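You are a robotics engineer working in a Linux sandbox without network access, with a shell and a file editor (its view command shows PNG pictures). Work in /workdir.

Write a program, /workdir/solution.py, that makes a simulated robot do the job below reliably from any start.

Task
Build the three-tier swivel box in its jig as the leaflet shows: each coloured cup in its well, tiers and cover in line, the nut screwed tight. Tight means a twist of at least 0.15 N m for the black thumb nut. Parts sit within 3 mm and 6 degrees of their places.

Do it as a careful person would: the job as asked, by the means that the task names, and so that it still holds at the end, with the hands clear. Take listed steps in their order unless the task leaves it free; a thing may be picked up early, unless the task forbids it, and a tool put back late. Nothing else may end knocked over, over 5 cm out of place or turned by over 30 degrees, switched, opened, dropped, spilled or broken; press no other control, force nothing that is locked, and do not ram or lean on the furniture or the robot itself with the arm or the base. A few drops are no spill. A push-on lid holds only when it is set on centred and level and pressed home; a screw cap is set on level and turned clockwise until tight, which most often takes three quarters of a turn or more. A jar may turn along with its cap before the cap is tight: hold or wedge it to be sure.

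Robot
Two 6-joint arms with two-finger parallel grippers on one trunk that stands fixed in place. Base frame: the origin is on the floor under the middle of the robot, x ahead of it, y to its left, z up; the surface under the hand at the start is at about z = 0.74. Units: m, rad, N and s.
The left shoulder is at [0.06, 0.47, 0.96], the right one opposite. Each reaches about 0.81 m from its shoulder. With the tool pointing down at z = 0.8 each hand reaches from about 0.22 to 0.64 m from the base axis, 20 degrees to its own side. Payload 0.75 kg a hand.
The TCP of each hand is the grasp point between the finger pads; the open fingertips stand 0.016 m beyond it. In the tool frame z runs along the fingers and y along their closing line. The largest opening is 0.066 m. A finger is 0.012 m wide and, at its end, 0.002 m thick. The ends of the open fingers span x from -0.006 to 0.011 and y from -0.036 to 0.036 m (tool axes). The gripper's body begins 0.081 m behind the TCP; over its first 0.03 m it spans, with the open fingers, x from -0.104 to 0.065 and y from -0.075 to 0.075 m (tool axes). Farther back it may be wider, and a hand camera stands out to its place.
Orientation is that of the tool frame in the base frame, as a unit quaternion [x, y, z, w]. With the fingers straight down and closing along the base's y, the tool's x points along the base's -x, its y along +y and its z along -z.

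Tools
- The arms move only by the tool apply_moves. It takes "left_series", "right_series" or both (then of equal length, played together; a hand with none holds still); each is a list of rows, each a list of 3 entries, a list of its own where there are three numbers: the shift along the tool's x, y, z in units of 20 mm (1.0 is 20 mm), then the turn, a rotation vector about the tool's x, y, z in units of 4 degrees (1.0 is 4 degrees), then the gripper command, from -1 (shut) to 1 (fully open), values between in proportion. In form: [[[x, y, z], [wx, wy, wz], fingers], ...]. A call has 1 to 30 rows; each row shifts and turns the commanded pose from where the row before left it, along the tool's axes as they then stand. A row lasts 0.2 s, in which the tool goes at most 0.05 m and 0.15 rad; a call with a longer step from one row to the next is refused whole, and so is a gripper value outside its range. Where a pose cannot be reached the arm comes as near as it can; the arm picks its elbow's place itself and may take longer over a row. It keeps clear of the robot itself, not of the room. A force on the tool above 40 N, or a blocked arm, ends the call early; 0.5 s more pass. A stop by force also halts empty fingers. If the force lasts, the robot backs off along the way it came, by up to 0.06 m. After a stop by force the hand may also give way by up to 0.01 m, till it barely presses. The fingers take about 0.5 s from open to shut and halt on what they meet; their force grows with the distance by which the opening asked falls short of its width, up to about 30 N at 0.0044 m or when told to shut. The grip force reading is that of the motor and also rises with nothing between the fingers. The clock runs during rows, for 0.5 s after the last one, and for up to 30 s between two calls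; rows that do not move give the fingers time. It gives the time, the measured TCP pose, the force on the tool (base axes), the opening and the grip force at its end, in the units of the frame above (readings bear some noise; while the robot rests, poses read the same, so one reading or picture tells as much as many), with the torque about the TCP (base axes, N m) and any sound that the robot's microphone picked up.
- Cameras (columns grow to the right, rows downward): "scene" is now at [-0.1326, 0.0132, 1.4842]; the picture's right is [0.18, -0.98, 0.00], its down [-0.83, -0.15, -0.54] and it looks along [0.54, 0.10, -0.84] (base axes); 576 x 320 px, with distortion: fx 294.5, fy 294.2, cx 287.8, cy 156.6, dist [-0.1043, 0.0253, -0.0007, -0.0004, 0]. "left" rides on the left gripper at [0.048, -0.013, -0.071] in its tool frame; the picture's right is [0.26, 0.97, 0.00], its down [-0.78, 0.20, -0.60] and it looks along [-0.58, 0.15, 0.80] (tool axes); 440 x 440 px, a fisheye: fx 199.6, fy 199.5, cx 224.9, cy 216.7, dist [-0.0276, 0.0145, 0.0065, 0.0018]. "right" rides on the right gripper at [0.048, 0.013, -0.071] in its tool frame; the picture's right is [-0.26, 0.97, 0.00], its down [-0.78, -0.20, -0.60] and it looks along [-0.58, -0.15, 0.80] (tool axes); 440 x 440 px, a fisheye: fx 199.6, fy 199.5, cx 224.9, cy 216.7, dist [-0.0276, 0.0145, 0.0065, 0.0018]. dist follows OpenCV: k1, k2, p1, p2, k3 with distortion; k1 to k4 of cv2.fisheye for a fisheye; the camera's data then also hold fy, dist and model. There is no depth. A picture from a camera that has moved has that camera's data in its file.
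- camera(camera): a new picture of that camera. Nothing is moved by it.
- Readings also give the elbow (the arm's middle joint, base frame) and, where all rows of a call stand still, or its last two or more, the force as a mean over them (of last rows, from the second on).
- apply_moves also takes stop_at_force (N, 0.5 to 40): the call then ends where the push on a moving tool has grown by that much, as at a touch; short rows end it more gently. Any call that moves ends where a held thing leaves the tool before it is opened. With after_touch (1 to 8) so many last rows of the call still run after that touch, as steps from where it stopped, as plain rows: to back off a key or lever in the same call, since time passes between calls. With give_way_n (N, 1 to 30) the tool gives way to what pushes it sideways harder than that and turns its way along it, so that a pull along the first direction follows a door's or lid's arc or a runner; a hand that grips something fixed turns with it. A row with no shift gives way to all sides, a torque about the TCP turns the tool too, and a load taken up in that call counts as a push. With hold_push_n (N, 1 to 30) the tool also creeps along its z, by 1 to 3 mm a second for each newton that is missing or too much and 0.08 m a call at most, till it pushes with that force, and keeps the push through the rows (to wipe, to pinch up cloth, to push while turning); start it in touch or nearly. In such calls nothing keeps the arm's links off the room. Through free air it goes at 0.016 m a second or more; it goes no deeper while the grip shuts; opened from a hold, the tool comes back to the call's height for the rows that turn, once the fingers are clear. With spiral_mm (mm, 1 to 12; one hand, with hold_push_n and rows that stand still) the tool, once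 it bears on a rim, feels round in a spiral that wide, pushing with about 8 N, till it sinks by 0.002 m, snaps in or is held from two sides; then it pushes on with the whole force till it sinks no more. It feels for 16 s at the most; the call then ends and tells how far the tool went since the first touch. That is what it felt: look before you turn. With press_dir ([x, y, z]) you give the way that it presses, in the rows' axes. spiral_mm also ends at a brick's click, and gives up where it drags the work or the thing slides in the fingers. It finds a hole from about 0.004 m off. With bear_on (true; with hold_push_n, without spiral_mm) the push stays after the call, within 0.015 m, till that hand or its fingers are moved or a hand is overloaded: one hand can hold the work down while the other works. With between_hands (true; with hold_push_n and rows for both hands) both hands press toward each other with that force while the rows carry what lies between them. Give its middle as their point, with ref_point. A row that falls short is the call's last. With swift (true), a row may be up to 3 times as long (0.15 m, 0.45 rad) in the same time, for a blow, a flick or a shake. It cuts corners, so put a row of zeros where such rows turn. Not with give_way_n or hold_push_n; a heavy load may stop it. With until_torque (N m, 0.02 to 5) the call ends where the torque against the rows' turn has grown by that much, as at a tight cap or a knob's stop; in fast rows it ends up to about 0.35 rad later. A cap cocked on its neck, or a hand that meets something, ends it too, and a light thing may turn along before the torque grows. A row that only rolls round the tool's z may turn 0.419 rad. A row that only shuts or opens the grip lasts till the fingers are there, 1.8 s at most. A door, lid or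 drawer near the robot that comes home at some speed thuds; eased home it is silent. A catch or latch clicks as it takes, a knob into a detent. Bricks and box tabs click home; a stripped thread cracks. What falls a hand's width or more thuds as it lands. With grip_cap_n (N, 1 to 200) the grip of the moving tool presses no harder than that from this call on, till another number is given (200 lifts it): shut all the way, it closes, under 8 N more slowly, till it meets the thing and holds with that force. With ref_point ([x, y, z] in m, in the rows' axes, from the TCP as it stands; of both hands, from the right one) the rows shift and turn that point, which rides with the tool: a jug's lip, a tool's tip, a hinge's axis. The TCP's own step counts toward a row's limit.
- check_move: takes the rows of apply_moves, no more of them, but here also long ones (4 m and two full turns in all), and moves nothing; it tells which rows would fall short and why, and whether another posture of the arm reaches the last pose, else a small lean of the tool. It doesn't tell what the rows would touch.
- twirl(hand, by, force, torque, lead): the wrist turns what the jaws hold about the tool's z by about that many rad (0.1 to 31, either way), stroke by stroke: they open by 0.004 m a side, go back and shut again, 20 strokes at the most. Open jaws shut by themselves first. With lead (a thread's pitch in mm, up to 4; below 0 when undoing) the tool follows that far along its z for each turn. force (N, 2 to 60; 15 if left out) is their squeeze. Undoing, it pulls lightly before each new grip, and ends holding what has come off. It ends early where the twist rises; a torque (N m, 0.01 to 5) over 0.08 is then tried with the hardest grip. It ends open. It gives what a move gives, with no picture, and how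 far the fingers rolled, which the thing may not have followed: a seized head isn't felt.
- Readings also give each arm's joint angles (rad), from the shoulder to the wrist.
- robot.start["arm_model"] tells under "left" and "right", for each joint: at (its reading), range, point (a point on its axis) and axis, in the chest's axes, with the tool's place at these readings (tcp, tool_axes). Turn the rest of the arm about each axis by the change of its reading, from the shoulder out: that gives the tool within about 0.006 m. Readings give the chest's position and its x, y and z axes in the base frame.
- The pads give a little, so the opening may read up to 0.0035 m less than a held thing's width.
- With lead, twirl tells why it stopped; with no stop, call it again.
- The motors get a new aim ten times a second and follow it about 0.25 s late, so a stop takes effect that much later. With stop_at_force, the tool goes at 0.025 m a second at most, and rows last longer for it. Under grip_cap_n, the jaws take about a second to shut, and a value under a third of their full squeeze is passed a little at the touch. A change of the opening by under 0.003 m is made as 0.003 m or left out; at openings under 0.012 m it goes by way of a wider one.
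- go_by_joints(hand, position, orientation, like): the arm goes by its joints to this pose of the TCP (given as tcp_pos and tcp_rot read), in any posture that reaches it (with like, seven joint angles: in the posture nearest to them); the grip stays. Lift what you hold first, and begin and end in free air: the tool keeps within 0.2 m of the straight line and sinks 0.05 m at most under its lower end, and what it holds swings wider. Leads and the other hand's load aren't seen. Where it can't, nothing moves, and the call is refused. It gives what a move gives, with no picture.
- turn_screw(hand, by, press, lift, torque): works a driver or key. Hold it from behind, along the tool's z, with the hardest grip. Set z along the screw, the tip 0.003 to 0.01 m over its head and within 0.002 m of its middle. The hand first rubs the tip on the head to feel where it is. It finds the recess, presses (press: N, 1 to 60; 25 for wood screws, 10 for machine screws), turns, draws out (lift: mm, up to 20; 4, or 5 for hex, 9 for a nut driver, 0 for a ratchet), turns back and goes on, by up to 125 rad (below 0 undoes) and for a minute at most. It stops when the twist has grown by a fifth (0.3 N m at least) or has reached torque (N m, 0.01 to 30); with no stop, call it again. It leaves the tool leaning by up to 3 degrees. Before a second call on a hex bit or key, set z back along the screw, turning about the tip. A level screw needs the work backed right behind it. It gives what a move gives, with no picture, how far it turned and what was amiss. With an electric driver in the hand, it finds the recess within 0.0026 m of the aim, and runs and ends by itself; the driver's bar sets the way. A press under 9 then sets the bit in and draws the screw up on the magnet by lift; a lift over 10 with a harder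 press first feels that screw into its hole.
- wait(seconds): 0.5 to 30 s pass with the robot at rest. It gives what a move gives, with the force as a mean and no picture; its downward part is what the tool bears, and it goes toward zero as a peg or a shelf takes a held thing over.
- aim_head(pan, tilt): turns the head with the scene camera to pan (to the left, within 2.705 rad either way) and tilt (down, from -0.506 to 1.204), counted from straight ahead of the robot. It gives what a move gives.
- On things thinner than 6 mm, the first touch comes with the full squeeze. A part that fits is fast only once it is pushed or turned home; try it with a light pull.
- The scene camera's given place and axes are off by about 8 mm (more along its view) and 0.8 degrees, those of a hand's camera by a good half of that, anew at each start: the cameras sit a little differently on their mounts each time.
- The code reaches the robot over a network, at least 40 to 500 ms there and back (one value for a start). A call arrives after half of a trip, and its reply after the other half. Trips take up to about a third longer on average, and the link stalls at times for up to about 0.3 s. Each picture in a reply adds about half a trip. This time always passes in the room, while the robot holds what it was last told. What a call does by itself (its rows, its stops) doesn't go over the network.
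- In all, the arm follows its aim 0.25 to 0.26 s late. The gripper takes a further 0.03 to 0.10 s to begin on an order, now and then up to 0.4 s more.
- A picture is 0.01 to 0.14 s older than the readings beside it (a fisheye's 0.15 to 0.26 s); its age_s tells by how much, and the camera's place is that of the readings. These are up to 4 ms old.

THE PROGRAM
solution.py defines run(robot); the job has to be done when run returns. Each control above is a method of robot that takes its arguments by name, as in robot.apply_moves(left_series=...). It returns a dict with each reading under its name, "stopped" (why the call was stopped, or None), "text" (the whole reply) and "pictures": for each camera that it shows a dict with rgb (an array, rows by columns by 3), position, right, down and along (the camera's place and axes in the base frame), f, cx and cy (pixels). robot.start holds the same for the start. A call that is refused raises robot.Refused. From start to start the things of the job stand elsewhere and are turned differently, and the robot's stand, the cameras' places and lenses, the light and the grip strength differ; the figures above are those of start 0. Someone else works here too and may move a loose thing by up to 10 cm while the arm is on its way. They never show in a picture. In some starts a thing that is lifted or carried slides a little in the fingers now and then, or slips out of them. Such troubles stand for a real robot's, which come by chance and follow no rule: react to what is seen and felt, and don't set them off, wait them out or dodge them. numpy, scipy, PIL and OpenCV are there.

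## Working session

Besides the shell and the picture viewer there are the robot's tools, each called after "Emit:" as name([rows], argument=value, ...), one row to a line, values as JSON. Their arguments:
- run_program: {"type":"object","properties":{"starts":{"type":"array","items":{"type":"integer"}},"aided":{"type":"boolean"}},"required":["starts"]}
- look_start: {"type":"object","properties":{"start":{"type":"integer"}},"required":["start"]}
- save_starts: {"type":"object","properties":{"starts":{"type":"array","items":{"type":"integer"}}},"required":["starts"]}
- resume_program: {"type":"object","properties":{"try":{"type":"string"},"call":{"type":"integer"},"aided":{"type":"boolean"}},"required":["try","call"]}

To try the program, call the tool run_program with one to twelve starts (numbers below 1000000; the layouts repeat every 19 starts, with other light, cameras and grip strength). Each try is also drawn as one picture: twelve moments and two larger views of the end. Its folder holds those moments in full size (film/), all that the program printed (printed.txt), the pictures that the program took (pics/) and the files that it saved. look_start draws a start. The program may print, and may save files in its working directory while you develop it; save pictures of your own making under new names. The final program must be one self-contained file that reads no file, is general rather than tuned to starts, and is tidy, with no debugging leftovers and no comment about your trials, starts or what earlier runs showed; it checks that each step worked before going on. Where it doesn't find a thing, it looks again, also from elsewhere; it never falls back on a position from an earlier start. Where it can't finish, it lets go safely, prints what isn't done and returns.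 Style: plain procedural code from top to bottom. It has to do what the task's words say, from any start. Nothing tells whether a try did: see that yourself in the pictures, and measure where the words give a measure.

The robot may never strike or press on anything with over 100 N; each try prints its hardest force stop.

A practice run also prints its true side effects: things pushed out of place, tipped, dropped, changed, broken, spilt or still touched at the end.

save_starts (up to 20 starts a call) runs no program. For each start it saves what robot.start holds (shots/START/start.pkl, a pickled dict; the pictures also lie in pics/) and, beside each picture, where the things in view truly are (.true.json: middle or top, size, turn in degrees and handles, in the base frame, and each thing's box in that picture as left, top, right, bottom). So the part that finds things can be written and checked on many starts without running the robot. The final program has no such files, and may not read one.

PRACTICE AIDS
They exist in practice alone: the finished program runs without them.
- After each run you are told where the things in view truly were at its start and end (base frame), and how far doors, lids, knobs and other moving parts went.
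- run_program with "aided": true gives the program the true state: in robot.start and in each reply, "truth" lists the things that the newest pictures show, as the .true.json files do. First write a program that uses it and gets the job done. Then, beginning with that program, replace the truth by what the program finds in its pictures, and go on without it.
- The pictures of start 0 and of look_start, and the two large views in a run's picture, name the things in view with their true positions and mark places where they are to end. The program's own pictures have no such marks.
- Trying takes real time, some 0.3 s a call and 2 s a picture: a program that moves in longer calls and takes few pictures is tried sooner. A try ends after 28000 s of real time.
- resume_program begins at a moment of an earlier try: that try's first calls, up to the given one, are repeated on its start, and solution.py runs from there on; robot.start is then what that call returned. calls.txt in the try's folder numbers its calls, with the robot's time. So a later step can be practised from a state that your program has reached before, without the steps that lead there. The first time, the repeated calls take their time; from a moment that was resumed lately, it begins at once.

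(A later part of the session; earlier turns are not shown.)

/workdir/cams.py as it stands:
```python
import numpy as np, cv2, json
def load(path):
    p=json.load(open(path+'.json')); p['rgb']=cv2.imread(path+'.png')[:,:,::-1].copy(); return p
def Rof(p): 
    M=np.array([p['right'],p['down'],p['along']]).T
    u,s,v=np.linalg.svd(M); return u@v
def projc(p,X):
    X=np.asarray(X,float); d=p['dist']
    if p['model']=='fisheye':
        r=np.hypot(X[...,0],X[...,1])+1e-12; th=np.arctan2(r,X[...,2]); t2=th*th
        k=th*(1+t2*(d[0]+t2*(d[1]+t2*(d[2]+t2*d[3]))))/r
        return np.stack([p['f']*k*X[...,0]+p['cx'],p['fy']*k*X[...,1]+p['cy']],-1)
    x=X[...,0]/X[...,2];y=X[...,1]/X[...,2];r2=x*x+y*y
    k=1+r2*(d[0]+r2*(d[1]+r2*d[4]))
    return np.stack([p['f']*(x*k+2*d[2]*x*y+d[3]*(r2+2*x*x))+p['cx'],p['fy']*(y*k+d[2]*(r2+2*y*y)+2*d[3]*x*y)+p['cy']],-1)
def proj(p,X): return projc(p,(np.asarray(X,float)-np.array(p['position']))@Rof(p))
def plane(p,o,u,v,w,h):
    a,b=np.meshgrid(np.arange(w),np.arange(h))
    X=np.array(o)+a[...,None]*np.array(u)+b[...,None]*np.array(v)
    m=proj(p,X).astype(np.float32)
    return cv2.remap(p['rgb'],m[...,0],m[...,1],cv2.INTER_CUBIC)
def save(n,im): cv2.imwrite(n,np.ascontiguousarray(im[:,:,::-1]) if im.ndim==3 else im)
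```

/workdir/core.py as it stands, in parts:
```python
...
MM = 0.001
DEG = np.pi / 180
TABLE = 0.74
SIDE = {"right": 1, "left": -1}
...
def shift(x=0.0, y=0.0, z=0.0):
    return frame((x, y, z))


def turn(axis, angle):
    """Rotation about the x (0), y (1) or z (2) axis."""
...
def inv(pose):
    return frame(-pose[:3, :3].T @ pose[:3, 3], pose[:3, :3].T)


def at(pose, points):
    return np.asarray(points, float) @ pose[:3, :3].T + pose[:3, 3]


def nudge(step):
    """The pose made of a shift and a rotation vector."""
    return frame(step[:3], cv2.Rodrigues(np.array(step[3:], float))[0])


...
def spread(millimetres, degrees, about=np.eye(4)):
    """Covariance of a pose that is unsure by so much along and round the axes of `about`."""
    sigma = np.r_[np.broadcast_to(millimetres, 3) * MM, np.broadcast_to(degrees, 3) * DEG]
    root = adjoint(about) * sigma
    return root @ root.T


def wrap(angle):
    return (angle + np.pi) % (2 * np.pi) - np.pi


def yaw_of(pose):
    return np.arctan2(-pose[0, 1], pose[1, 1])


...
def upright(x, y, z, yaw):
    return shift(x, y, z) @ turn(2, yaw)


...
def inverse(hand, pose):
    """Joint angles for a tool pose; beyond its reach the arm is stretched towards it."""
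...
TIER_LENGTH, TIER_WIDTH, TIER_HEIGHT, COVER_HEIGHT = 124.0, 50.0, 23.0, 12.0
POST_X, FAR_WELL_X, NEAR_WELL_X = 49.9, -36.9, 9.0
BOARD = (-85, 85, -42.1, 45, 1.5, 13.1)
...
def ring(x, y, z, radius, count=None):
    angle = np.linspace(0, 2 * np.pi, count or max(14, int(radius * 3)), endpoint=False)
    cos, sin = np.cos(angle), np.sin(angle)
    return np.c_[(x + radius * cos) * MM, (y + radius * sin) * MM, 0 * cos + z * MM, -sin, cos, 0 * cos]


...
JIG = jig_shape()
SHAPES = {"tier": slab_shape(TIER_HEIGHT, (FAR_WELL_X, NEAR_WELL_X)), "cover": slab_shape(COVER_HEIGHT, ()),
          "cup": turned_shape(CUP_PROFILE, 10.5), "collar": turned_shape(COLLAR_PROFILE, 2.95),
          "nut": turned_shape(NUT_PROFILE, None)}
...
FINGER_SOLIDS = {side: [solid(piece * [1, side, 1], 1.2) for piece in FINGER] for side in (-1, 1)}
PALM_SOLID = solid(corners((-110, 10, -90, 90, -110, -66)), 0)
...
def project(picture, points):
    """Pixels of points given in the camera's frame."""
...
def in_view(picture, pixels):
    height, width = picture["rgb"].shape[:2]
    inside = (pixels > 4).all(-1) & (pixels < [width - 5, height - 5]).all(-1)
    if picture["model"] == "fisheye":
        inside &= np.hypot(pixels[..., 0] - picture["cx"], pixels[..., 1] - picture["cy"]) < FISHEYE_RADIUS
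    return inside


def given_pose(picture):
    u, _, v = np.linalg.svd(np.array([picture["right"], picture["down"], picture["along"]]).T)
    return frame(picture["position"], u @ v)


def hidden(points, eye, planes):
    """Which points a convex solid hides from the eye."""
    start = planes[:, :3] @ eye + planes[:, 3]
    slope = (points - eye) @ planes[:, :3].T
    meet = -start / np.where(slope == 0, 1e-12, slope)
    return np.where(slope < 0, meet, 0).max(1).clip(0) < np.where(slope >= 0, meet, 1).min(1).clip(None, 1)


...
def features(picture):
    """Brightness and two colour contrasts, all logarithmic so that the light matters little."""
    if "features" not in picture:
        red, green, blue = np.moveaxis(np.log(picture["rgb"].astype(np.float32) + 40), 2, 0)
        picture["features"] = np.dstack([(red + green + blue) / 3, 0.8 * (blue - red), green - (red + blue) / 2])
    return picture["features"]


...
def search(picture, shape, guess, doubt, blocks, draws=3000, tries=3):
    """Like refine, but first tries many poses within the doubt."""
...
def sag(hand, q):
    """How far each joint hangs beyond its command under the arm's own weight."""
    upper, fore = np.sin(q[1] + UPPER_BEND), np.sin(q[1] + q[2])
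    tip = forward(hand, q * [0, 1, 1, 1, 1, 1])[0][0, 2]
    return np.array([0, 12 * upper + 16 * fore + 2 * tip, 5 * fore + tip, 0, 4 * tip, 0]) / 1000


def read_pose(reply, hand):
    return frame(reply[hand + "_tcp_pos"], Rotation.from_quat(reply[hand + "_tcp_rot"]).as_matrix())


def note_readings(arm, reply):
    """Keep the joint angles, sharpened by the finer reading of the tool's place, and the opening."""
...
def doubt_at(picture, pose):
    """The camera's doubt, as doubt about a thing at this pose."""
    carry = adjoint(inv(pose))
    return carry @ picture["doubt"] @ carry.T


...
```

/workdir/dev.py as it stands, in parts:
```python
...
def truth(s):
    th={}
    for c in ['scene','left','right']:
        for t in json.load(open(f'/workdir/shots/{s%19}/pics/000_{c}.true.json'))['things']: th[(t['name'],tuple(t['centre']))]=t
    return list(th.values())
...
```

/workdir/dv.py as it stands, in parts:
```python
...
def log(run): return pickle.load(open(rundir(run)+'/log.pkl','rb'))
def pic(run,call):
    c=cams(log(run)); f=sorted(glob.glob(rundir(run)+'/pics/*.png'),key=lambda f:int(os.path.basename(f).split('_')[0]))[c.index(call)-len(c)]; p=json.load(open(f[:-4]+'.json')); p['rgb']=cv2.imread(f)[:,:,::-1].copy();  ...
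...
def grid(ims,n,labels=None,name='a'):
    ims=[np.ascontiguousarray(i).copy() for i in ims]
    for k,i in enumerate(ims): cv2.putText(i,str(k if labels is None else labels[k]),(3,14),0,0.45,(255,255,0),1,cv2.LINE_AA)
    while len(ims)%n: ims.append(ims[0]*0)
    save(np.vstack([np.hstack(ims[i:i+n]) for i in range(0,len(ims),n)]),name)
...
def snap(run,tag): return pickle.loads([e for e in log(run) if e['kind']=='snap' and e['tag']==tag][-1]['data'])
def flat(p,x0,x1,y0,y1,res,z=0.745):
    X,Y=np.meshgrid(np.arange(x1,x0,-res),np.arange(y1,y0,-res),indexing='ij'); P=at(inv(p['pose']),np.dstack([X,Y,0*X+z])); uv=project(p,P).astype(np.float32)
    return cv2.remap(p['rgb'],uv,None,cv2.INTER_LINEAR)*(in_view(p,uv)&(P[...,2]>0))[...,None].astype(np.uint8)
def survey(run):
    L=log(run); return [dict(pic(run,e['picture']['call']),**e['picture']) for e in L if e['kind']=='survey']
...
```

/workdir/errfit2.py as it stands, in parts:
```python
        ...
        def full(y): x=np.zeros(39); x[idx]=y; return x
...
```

View /workdir/v/a.png

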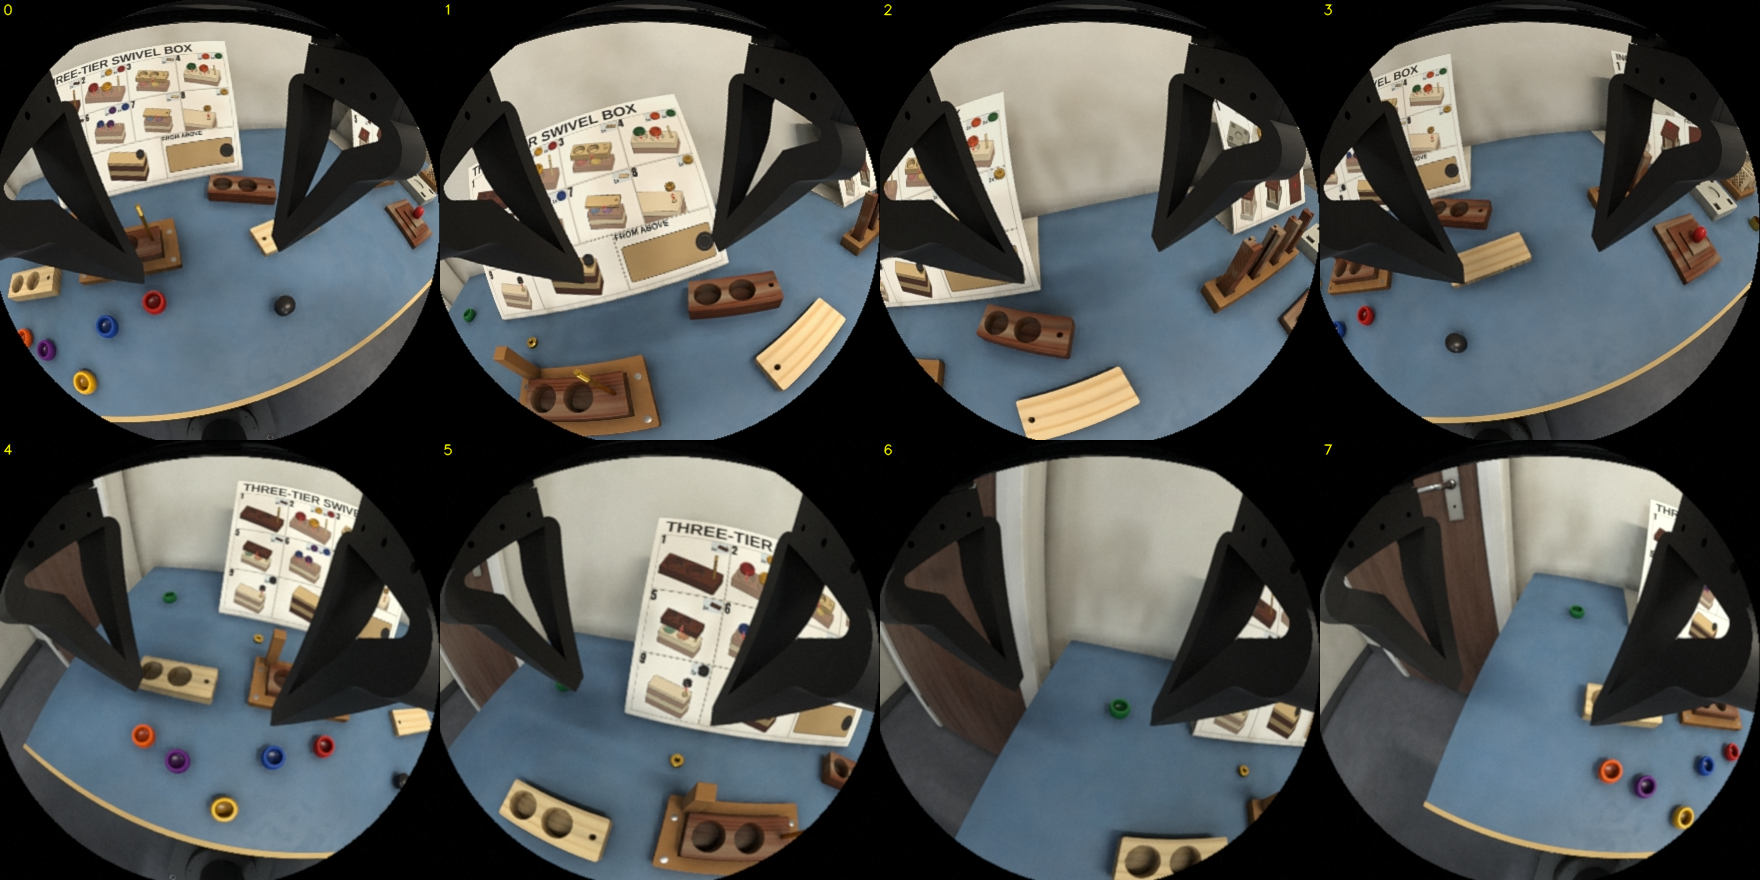

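```bash
cd /workdir; cat > lagfit.py <<'EOF'
from dv import *
import sys
def collect(run):
    out=[]
    L=log(run)
    s=int(run.split('start')[1].split('_')[0])
    for hand in SIDE:
        c=None
        for e in L:
            if e['kind']=='first': c=read_pose(e['reply'],hand)
        if c is None: c=read_pose(pickle.load(open(f'/workdir/shots/{s}/start.pkl','rb')),hand)
        qprev=None
        for e in L:
            if e['kind']!='call' or 't' not in e['reply']: continue
            rows=e['args'].get(hand+'_series',[])
            qs=[inverse(hand,c)]
            for r in rows:
                c=c@nudge(np.r_[np.array(r[0])*.02,np.array(r[1])*4*DEG]); qs.append(inverse(hand,c))
            arm={'hand':hand}; note_readings(arm,e['reply'])
            if e['reply']['stopped'] and rows: c=read_pose(e['reply'],hand); continue
            if len(rows)>=3:
                qs=np.array(qs); way=np.zeros(6)
                for j in range(6):
                    # last monotone run
                    d=np.diff(qs[:,j]); k=len(d)-1
                    while k>=0 and abs(d[k])<1e-4: k-=1
                    if k<0: continue
                    sg=np.sign(d[k]); tot=0
                    while k>=0 and d[k]*sg>-1e-4: tot+=d[k]; k-=1
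                    if abs(tot)>[.02,.07,.04,.03,.03,.03][j]: way[j]=sg
                out.append((run,hand,arm['q'],arm['q']-qs[-1],way))
    return out
if __name__=='__main__':
    D=[]
    for run in sys.argv[1:]:
        try: D+=collect(run)
        except Exception as ex: print(run,ex)
    print(len(D))
    from scipy.optimize import least_squares
    for j in range(6):
        R=[d for d in D if d[4][j] and abs(d[3][j])<0.09 and d[2][2]>0.4]
        q=np.array([d[2] for d in R]); lag=np.array([d[3][j] for d in R])*1000; w=np.array([d[4][j] for d in R])
        S=np.array([sag(d[1],d[2]) for d in R])[:,j]*1000
        A=np.c_[np.ones(len(R)),S,-w,-w*np.abs(S)]
        r=least_squares(lambda p:A@p-lag,np.zeros(4),loss='soft_l1',f_scale=1.0)
        res=A@r.x-lag
        print(j,len(R),'const,sag,band,band*sag',r.x.round(2),'mad',np.median(np.abs(res)).round(2),'sag range',np.percentile(S,[5,95]).round(1))
        if j in(1,2,4):
            for key in sorted({(d[0],d[1]) for d in R}):
                m=np.array([(d[0],d[1])==key for d in R])
                if m.sum()>12: print('    ',key,m.sum(),[ (np.median(res[m&(w==s)]).round(1) if (m&(w==s)).any() else None) for s in (1,-1)], np.median(np.abs(res[m])).round(1))
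EOF
python lagfit.py 008_start0 008_start4 008_start7 009_start1 009_start7 010_start7 011_start7 012_start21 012_start7 2>&1 | sed 's/np.float64//g'
```

```text
173
0 108 const,sag,band,band*sag [-0.77  0.    1.62  0.  ] mad 1.97 sag range [0. 0.]
1 131 const,sag,band,band*sag [-21.89   1.45  12.98   0.3 ] mad 2.83 sag range [11.7 27.1]
     ('009_start1', 'left') 19 [(2.0), (-0.2)] 2.1
     ('009_start7', 'left') 19 [(11.6), (-2.7)] 3.6
2 112 const,sag,band,band*sag [116.4  -23.24 123.68 -23.13] mad 4.33 sag range [4.4 5.3]
     ('009_start7', 'left') 17 [(-1.4), (-27.0)] 9.4
3 69 const,sag,band,band*sag [ 5.39 -3.94  2.75  0.  ] mad 4.08 sag range [0. 0.]
4 139 const,sag,band,band*sag [ 0.85  4.92  5.13 -2.44] mad 3.86 sag range [-0.1  2.3]
     ('009_start1', 'left') 22 [(2.1), (0.7)] 2.3
     ('009_start7', 'left') 23 [(2.8), (3.0)] 4.4
5 124 const,sag,band,band*sag [-1.41  3.99  3.02  0.  ] mad 3.85 sag range [0. 0.]
```

```bash
cd /workdir; cat > src/p6_find.py <<'EOF'
# ---------------------------------------------------------------- finding things on the table

CELL = 2 * MM
MAP_CORNER = np.array([0.08, -0.7])
MAP_SIZE = (420, 700)
MAP_POINTS = np.dstack([*(np.indices(MAP_SIZE) * CELL + MAP_CORNER[:, None, None]), np.full(MAP_SIZE, TABLE)])
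CUP_HUES = {"red": 212, "orange": 182, "yellow": 155, "green": 75, "blue": -8, "purple": 278}


def cells(points):
    return np.clip(np.round((points[..., :2] - MAP_CORNER) / CELL).astype(int), 0, np.array(MAP_SIZE) - 1)


def footprint(points):
    return cv2.convexHull(np.int32(cells(points)[:, ::-1]))


def disc(radius):
    return cv2.getStructuringElement(cv2.MORPH_ELLIPSE, (2 * round(radius / CELL) + 1,) * 2)


def top_view(picture, height, blocks=()):
    """The picture's features laid flat on the map at a height above the table, and which cells it shows."""
    points = at(inv(picture["pose"]) @ shift(z=height), MAP_POINTS)
    pixels = project(picture, points)
    steep = picture["pose"][2, 3] - TABLE - height > 0.38 * np.linalg.norm(points, axis=2)
    shown = in_view(picture, pixels) & (points[..., 2] > 0) & steep
    coarse = shown[1::3, 1::3].copy()
    for place, planes in blocks:
        coarse[coarse] = ~hidden(at(inv(place), points[1::3, 1::3][coarse]), inv(place)[:3, 3], planes)
    shown &= cv2.erode(cv2.resize(np.uint8(coarse), MAP_SIZE[::-1]), disc(CELL)) > 0
    return cv2.remap(features(picture), np.float32(pixels), None, cv2.INTER_LINEAR), shown


def table_colour(picture):
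    """The commonest colour of the middle of the table."""
    view, shown = top_view(picture, 0, picture.get("blocks", ()))
    middle = np.hypot(MAP_POINTS[..., 0] - 0.42, MAP_POINTS[..., 1] / 1.5) < 0.22
    return np.median(view[shown & middle], axis=0)


def unlike_table(view, colour):
    return np.clip((np.linalg.norm(view[..., 1:] - colour[1:], axis=2) - 0.12) / 0.1, 0, 1)


def patches(stuff, shown, length, width, yaws, least):
    """Places where a rounded patch of this size is filled and has bare table round it, best first."""
    reach = round((length / 2 + 0.02) / CELL)
    x, y = (np.indices((2 * reach + 1,) * 2) - reach) * CELL
    corner = width / 2 if length == width else 4 * MM
    filled, bare = np.float32(stuff * shown), np.float32((1 - stuff) * shown)
    rates = []
    for yaw in yaws:
        along, across = np.abs(x * np.cos(yaw) + y * np.sin(yaw)), np.abs(y * np.cos(yaw) - x * np.sin(yaw))
        out = np.hypot((along - length / 2 + corner).clip(0), (across - width / 2 + corner).clip(0)) - corner
        inner, outer = np.float32(out < -2 * MM), np.float32(np.abs(out - 0.004 - 0.15 * width) < 3 * MM)
        rates.append(cv2.filter2D(filled, -1, inner / inner.sum()) + cv2.filter2D(bare, -1, outer / outer.sum()) - 1)
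    best, which = np.max(rates, 0), np.argmax(rates, 0)
    found = []
    while best.max() > least and len(found) < 12:
        near = cv2.GaussianBlur(best, (0, 0), 1.5) + 0.1 * best
        cell = np.unravel_index(np.where(best > least, near, -9).argmax(), MAP_SIZE)
        found.append(upright(*MAP_POINTS[cell], yaws[which[cell]]))
        best[np.linalg.norm(MAP_POINTS - MAP_POINTS[cell], axis=2) < 0.4 * (length + width) / 2 + 0.01] = -1
    return found


def colour_at(picture, pose, points):
    pixels = project(picture, at(inv(picture["pose"]) @ pose, points))
    return np.median(cv2.remap(features(picture), np.float32(pixels[None]), None, cv2.INTER_LINEAR)[0], axis=0)


def lying(millimetres, degrees, kind):
    """The doubt about a part that lies flat."""
    return spread((millimetres, millimetres, 0.3), (0.1, 0.1, 0.01 if SHAPES[kind]["round"] else degrees))


def fit_part(picture, kind, pose, doubt, blocks, draws=3000):
    """A part's pose in the world and how well the picture bears it out."""
    fit = search(picture, SHAPES[kind], inv(picture["pose"]) @ pose, doubt_at(picture, pose) + doubt, blocks, draws)
    if fit is None:
        return 0, pose
    seen = picture["pose"] @ fit["pose"]
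    return fit["score"], upright(*seen[:3, 3], yaw_of(seen))


def name_of(picture, kind, pose, table):
    """What a thing of this shape is, going by its colour."""
    height = SHAPES[kind]["height"] / MM
    if not SHAPES[kind]["round"]:
        light = colour_at(picture, pose, ring(40, 0, height, 8)[:, :3] * [1, 2, 1])
        pale = light[0] > table[0] + 0.04
        return ("cover" if pale else None) if kind == "cover" else "pale tier" if pale else "dark tier"
    light, blue, green = colour_at(picture, pose, ring(0, 0, height, 0.38 * SHAPES[kind]["width"] / MM)[:, :3])
    hue, strength = np.arctan2(green, blue), np.hypot(green, blue)
    if kind == "nut":
        return "nut" if strength < 0.2 and light < table[0] - 0.15 else None
    if kind == "collar":
        return "collar" if strength > 0.25 and abs(wrap(hue - 160 * DEG)) < 30 * DEG else None
    return min(CUP_HUES, key=lambda name: abs(wrap(hue - CUP_HUES[name] * DEG))) + " cup" if strength > 0.45 else None


def hole_first(picture, pose):
    """The cover's pose with its x towards the end that has the dark hole."""
    darkness = [colour_at(picture, end, ring(POST_X, 0, COVER_HEIGHT, 7)[:, :3])[0]
                - min(colour_at(picture, end, ring(POST_X + x, y, COVER_HEIGHT, 1)[:, :3])[0]
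                      for x in (-2, 0, 2) for y in (-2, 0, 2)) for end in (pose, pose @ turn(2, np.pi))]
    return pose @ turn(2, np.pi * np.argmax(darkness)), abs(darkness[0] - darkness[1]) > 0.15


def spot_parts(picture, table, blocks):
    """The parts that lie on the table in a picture: for each name, how good the sight is and the pose."""
    found, taken = {}, np.zeros(MAP_SIZE, np.uint8)
    for kinds, height, least in ((("tier", "cover"), 10, 0.6), (("cup", "nut"), 11, 0.6), (("collar",), 5, 0.55)):
        view, shown = top_view(picture, height * MM, blocks)
        size = np.ptp(SHAPES[kinds[-1]]["body"], axis=0)
        is_round = SHAPES[kinds[0]]["round"]
        yaws = [0] if is_round else np.arange(0, 180, 10) * DEG
        for place in patches(unlike_table(view, table), shown, size[0], size[0] if is_round else size[1], yaws, least):
            if taken[tuple(cells(place[:3, 3]))]:
                continue
            options = []
            for kind, yaw in [(kind, yaw) for kind in kinds for yaw in ([0, np.pi] if kind == "tier" else [0])]:
                score, pose = fit_part(picture, kind, place @ turn(2, yaw), lying(3.5, 4, kind), blocks, 1000)
                name = name_of(picture, kind, pose, table)
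                options += [(score, name, pose, kind)] if name else []
            score, name, pose, kind = max(options, key=lambda option: option[0], default=(0,) * 4)
            pose, sure = hole_first(picture, pose) if name == "cover" else (pose, True)
            if score > 0.55 and sure:
                cv2.fillConvexPoly(taken, footprint(at(pose, SHAPES[kind]["body"])), 1)
                worth = score - np.linalg.norm(picture["pose"][:3, 3] - pose[:3, 3])
                if worth > found.get(name, [-9])[0]:
                    found[name] = (worth, pose)
    return found


def spot_jigs(picture):
    """Where the scene picture may show the jig, likeliest first."""
    view, shown = top_view(picture, BOARD[5] * MM)
    stuff, fits = unlike_table(view, table_colour(picture)), []
    for place in patches(stuff, shown, 0.17, 0.09, np.arange(0, 180, 10) * DEG, 0.35)[:5]:
        for pose in (place, place @ turn(2, np.pi)):
            fit = search(picture, JIG, inv(picture["pose"]) @ pose, spread((8, 8, 2), (0.5, 0.5, 4)), [])
            if fit:
                seen = picture["pose"] @ fit["pose"]
                fits.append((fit["score"], upright(*seen[:2, 3], TABLE, yaw_of(seen))))
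    return sorted(fits, key=lambda fit: -fit[0])
EOF
sed -i '/^CELL = /d;/^MAP_CORNER/d;/^MAP_SIZE/d' src/p7_plan.py; python - <<'EOF'
import re
s=open('/workdir/src/p7_plan.py').read()
s=re.sub(r"def cells\(points\):\n.*\n\n\n","",s)
open('/workdir/src/p7_plan.py','w').write(s)
EOF
cat src/p[1-7]*.py > core.py
cat > t1.py <<'EOF'
from dv import *
import time, dev
for s in (0,4,7):
    run=f'008_start{s}'; S=survey(run); sn=snap(run,'calibrated'); jig=sn['jig']
    L=log(run); sc=[e for e in L if e['kind']=='call' and e['name']=='camera' and e['args']['camera']=='scene'][0]
    p=pic(run,sc['n']); p['pose']=given_pose(p); t=time.time()
    print(s,[(round(a,2),(b[:2,3]-jig[:2,3]).round(3).tolist(),round(yaw_of(b)/DEG)) for a,b in spot_jigs(p)[:4]],time.time()-t)
    T=dev.truth(s); T=T if isinstance(T,list) else list(T.values())
    col={}
    for p in S:
        h=p['name']; arm=sn['arms'][h]
        seat=inv(p['pose'])@p['tool']
        blocks=[(seat,PALM_SOLID)]+[(seat@shift(y=side*0.033),pl) for side in(-1,1) for pl in FINGER_SOLIDS[side]]
        p['blocks']=blocks
        col.setdefault(h,table_colour(p)); t=time.time()
        f=spot_parts(p,col[h],blocks+[(inv(p['pose'])@jig,pl) for pl in JIG['solids']])
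        o=[]
        for n,(w,P) in f.items():
            tt=min(T,key=lambda t:np.hypot(*(np.array(t['centre'][:2])-P[:2,3])))
            o.append(f"{n}:{w:.2f} {np.hypot(*(np.array(tt['centre'][:2])-P[:2,3]))*1000:.0f}"+(f"/{wrap(yaw_of(P)-tt['yaw']*DEG)/DEG:.0f}" if 'tier' in n or n=='cover' else ''))
        print('  ',h[0],'%.1fs'%(time.time()-t),o)
    print(col)
EOF
grep -n "def truth" -A14 dev.py; python t1.py 2>&1 | sed 's/np.float64//g'
```

```text
19:def truth(s):
20-    th={}
21-    for c in ['scene','left','right']:
22-        for t in json.load(open(f'/workdir/shots/{s%19}/pics/000_{c}.true.json'))['things']: th[(t['name'],tuple(t['centre']))]=t
23-    return list(th.values())
24-def fixed(p,x):
25-    R=Rot.from_rotvec(x[3:]).as_matrix()@Rof(p)
26-    return dict(p,position=np.array(p['position'])+x[:3],right=R[:,0],down=R[:,1],along=R[:,2])
27-def unproj(p,uv):
28-    uv=np.asarray(uv,float); a=(uv[...,0]-p['cx'])/p['f']; b=(uv[...,1]-p['cy'])/p['fy']; r=np.hypot(a,b)+1e-12; d=p['dist']; th=r.copy()
29-    for _ in range(8): t2=th*th; th=r/(1+t2*(d[0]+t2*(d[1]+t2*(d[2]+t2*d[3]))))
30-    return np.stack([a/r*np.sin(th),b/r*np.sin(th),np.cos(th)],-1)
31-def zoom(p,uv,fov=0.35,n=300):
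32-    R=Rof(p); d=R@unproj(p,uv); u=np.cross(d,[0,0,1]); u/=np.linalg.norm(u); v=np.cross(d,u); s=fov/n
33-    return plane(p,np.array(p['position'])+d-u*fov/2-v*fov/2,u*s,v*s,n,n)
0 [((0.82), [0.003, -0.019], -90), ((0.67), [0.007, -0.019], 90), ((0.55), [-0.112, -0.637], -1), ((0.51), [0.048, -0.592], -95)] 0.916675329208374
   r 1.2s ['cover:0.30 1/0', 'dark tier:0.03 312/-67', 'purple cup:0.59 2', 'nut:0.62 1', 'orange cup:0.38 2', 'red cup:0.27 2', 'collar:0.58 1']
   r 0.9s ['dark tier:0.59 1/-0', 'orange cup:0.63 1', 'red cup:0.62 1', 'collar:0.11 209']
   r 1.0s ['dark tier:0.60 3/-0', 'red cup:0.37 4']
   r 1.4s ['cover:0.59 2/-0', 'dark tier:0.51 2/-1', 'collar:0.40 1']
   l 1.3s ['pale tier:0.54 1/0', 'blue cup:0.40 2', 'yellow cup:0.30 4', 'orange cup:0.19 2', 'collar:0.52 1']
   l 0.9s ['pale tier:0.56 2/0', 'red cup:0.25 6']
   l 0.9s ['pale tier:0.58 5/0']
   l 0.9s ['yellow cup:0.59 5', 'blue cup:0.58 3']
{'right': array([5.0768, 0.1836, 0.0142], dtype=float32), 'left': array([5.1361, 0.1703, 0.0238], dtype=float32)}
4 [((0.75), [-0.004, 0.005], -90), ((0.59), [-0.001, 0.005], 90), ((0.5), [-0.04, 0.23], 92), ((0.47), [-0.039, 0.204], -89)] 1.0834410190582275
   r 1.0s ['dark tier:0.05 335/-100', 'nut:0.62 3', 'red cup:0.62 2', 'blue cup:0.58 3']
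   r 0.9s ['dark tier:0.60 1/0', 'collar:0.46 129']
   r 1.1s ['dark tier:0.55 4/0', 'cover:0.65 4/-0']
   r 1.4s ['dark tier:0.14 369/170', 'nut:0.62 4', 'red cup:0.35 4', 'collar:0.25 58']
   l 1.3s ['pale tier:0.54 3/0', 'purple cup:0.60 3', 'yellow cup:0.62 3', 'orange cup:0.46 4', 'red cup:0.36 3', 'blue cup:0.52 3', 'collar:0.34 130']
   l 0.8s ['collar:0.54 128']
   l 1.0s ['collar:0.49 130']
   l 1.1s ['orange cup:0.58 6']
{'right': array([5.0462, 0.1947, 0.0226], dtype=float32), 'left': array([5.0534, 0.205 , 0.0267], dtype=float32)}
7 [((0.72), [0.014, -0.005], -90), ((0.55), [0.056, -0.571], -90), ((0.54), [0.094, -0.563], 90), ((0.53), [0.015, -0.006], 92)] 0.8944942951202393
   r 1.1s ['cover:0.49 1/-1', 'dark tier:0.03 151/179', 'nut:0.61 1', 'purple cup:0.39 0', 'blue cup:0.62 1', 'orange cup:0.57 1', 'collar:0.60 1']
   r 1.0s ['dark tier:0.52 0/1', 'orange cup:0.63 1']
   r 1.0s ['dark tier:0.57 2/0']
   r 1.0s ['cover:0.60 2/-1', 'dark tier:0.16 149/-180', 'nut:0.52 1', 'blue cup:0.36 1']
   l 1.1s ['pale tier:0.44 3/0', 'purple cup:0.61 3', 'yellow cup:0.56 3', 'nut:0.26 2', 'blue cup:0.37 3', 'red cup:0.25 3', 'collar:0.44 3']
   l 0.9s ['pale tier:0.55 2/0']
   l 0.8s ['pale tier:0.56 5/0']
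   l 0.9s ['pale tier:0.44 7/1', 'red cup:0.52 6', 'yellow cup:0.57 6']
{'right': array([5.0069, 0.1856, 0.0139], dtype=float32), 'left': array([4.8317, 0.1629, 0.0138], dtype=float32)}
```

```bash
cd /workdir; cat > t2.py <<'EOF'
from dv import *
import time, dev, core
ims=[]
for s in (0,4,7):
    run=f'008_start{s}'; S=survey(run); sn=snap(run,'calibrated'); jig=sn['jig']
    T=dev.truth(s); col={}
    rows={}
    for k,p in enumerate(S):
        h=p['name']; seat=inv(p['pose'])@p['tool']
        p['blocks']=[(seat,PALM_SOLID)]+[(seat@shift(y=side*0.033),pl) for side in(-1,1) for pl in FINGER_SOLIDS[side]]
        col.setdefault(h,table_colour(p))
        blocks=p['blocks']+[(inv(p['pose'])@jig,pl) for pl in JIG['solids']]
        view,shown=top_view(p,0.011,blocks); st=unlike_table(view,col[h])
        if s==4 and k in (0,1,4,5,6,7): ims.append(np.uint8(np.dstack([st*255*shown,st*255*shown,np.where(shown,st*255,90)]))[::-1,::-1][:,50:-50])
        for t in T:
            kind={'little lacquered cup':'cup','brass collar':'collar','black thumb nut':'nut'}.get(t['name'])
            if not kind: continue
            P=upright(*t['centre'][:2],TABLE,0)
            if not shown[tuple(cells(P[:3,3]))]: continue
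            sc,P=fit_part(p,kind,P,lying(3.5,4,kind),blocks,1000)
            c=colour_at(p,P,ring(0,0,SHAPES[kind]['height']/MM,0.38*SHAPES[kind]['width']/MM)[:,:3])
            rows.setdefault((kind,tuple(t['centre'][:2])),[]).append('%.2f:%d,%.2f,%.1f'%(sc,np.arctan2(c[2],c[1])/DEG%360,np.hypot(*c[1:]),c[0]-col[h][0]))
    for k,v in rows.items(): print(s,k,' '.join(v))
grid(ims,3)
EOF
python t2.py
```

```text
0 ('cup', (0.593, -0.182)) 0.65:210,0.71,-0.3 0.89:207,0.85,-0.3 0.70:209,0.82,-0.2 0.61:210,0.63,-0.2
0 ('cup', (0.414, -0.169)) 0.82:82,0.44,-0.4 0.69:74,0.43,-0.3 0.65:78,0.38,-0.3
0 ('cup', (0.492, -0.238)) 0.70:187,0.84,-0.1 0.88:185,0.88,-0.0 0.60:190,0.67,-0.0
0 ('cup', (0.356, -0.072)) 0.88:276,0.52,-0.3 0.78:274,0.44,-0.2
0 ('collar', (0.408, -0.094)) 0.87:165,0.57,-0.1 0.79:166,0.39,-0.2 0.82:164,0.59,0.0
0 ('nut', (0.312, -0.178)) 0.89:186,0.07,-0.8 0.88:2,0.07,-0.2
0 ('cup', (0.42, 0.304)) 0.70:163,0.75,-0.0 0.89:159,1.08,-0.0
0 ('cup', (0.373, 0.193)) 0.72:352,0.64,-0.3 0.86:350,0.56,-0.3
4 ('cup', (0.461, -0.008)) 0.90:208,0.85,-0.4 0.74:210,0.83,-0.4 0.68:208,0.74,-0.3
4 ('cup', (0.436, 0.067)) 0.88:352,0.62,-0.3 0.80:350,0.57,-0.2 0.69:351,0.52,-0.2
4 ('nut', (0.411, -0.173)) 0.90:166,0.01,-0.6 0.90:117,0.01,-0.6
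4 ('cup', (0.357, 0.113)) 0.88:159,0.71,0.2
4 ('cup', (0.722, 0.327)) 0.67:63,0.35,-0.4 0.67:74,0.42,-0.5 0.62:64,0.35,-0.3
4 ('cup', (0.42, 0.24)) 0.76:184,0.95,-0.2 0.87:185,0.86,-0.0
4 ('cup', (0.402, 0.185)) 0.88:280,0.54,-0.3 0.71:282,0.38,-0.2
7 ('cup', (0.413, -0.138)) 0.90:187,0.77,0.0 0.88:183,0.97,0.0 0.88:190,0.67,-0.0
7 ('cup', (0.31, -0.104)) 0.90:348,0.53,-0.2 0.71:351,0.57,-0.2 0.70:348,0.47,-0.2
7 ('cup', (0.285, 0.059)) 0.72:277,0.51,-0.2 0.89:273,0.46,-0.2 0.65:276,0.36,-0.2
7 ('collar', (0.264, -0.054)) 0.88:164,0.59,-0.0 0.74:166,0.57,0.1
7 ('nut', (0.28, -0.161)) 0.89:182,0.04,-0.6 0.84:1,0.01,-0.4 0.62:3,0.07,-0.2
7 ('cup', (0.48, -0.042)) 0.79:85,0.38,-0.3 0.70:84,0.34,-0.3
7 ('cup', (0.28, 0.345)) 0.64:211,0.65,-0.3 0.81:208,0.82,-0.4
7 ('cup', (0.257, 0.15)) 0.83:160,0.97,0.0 0.87:161,0.81,0.1
```

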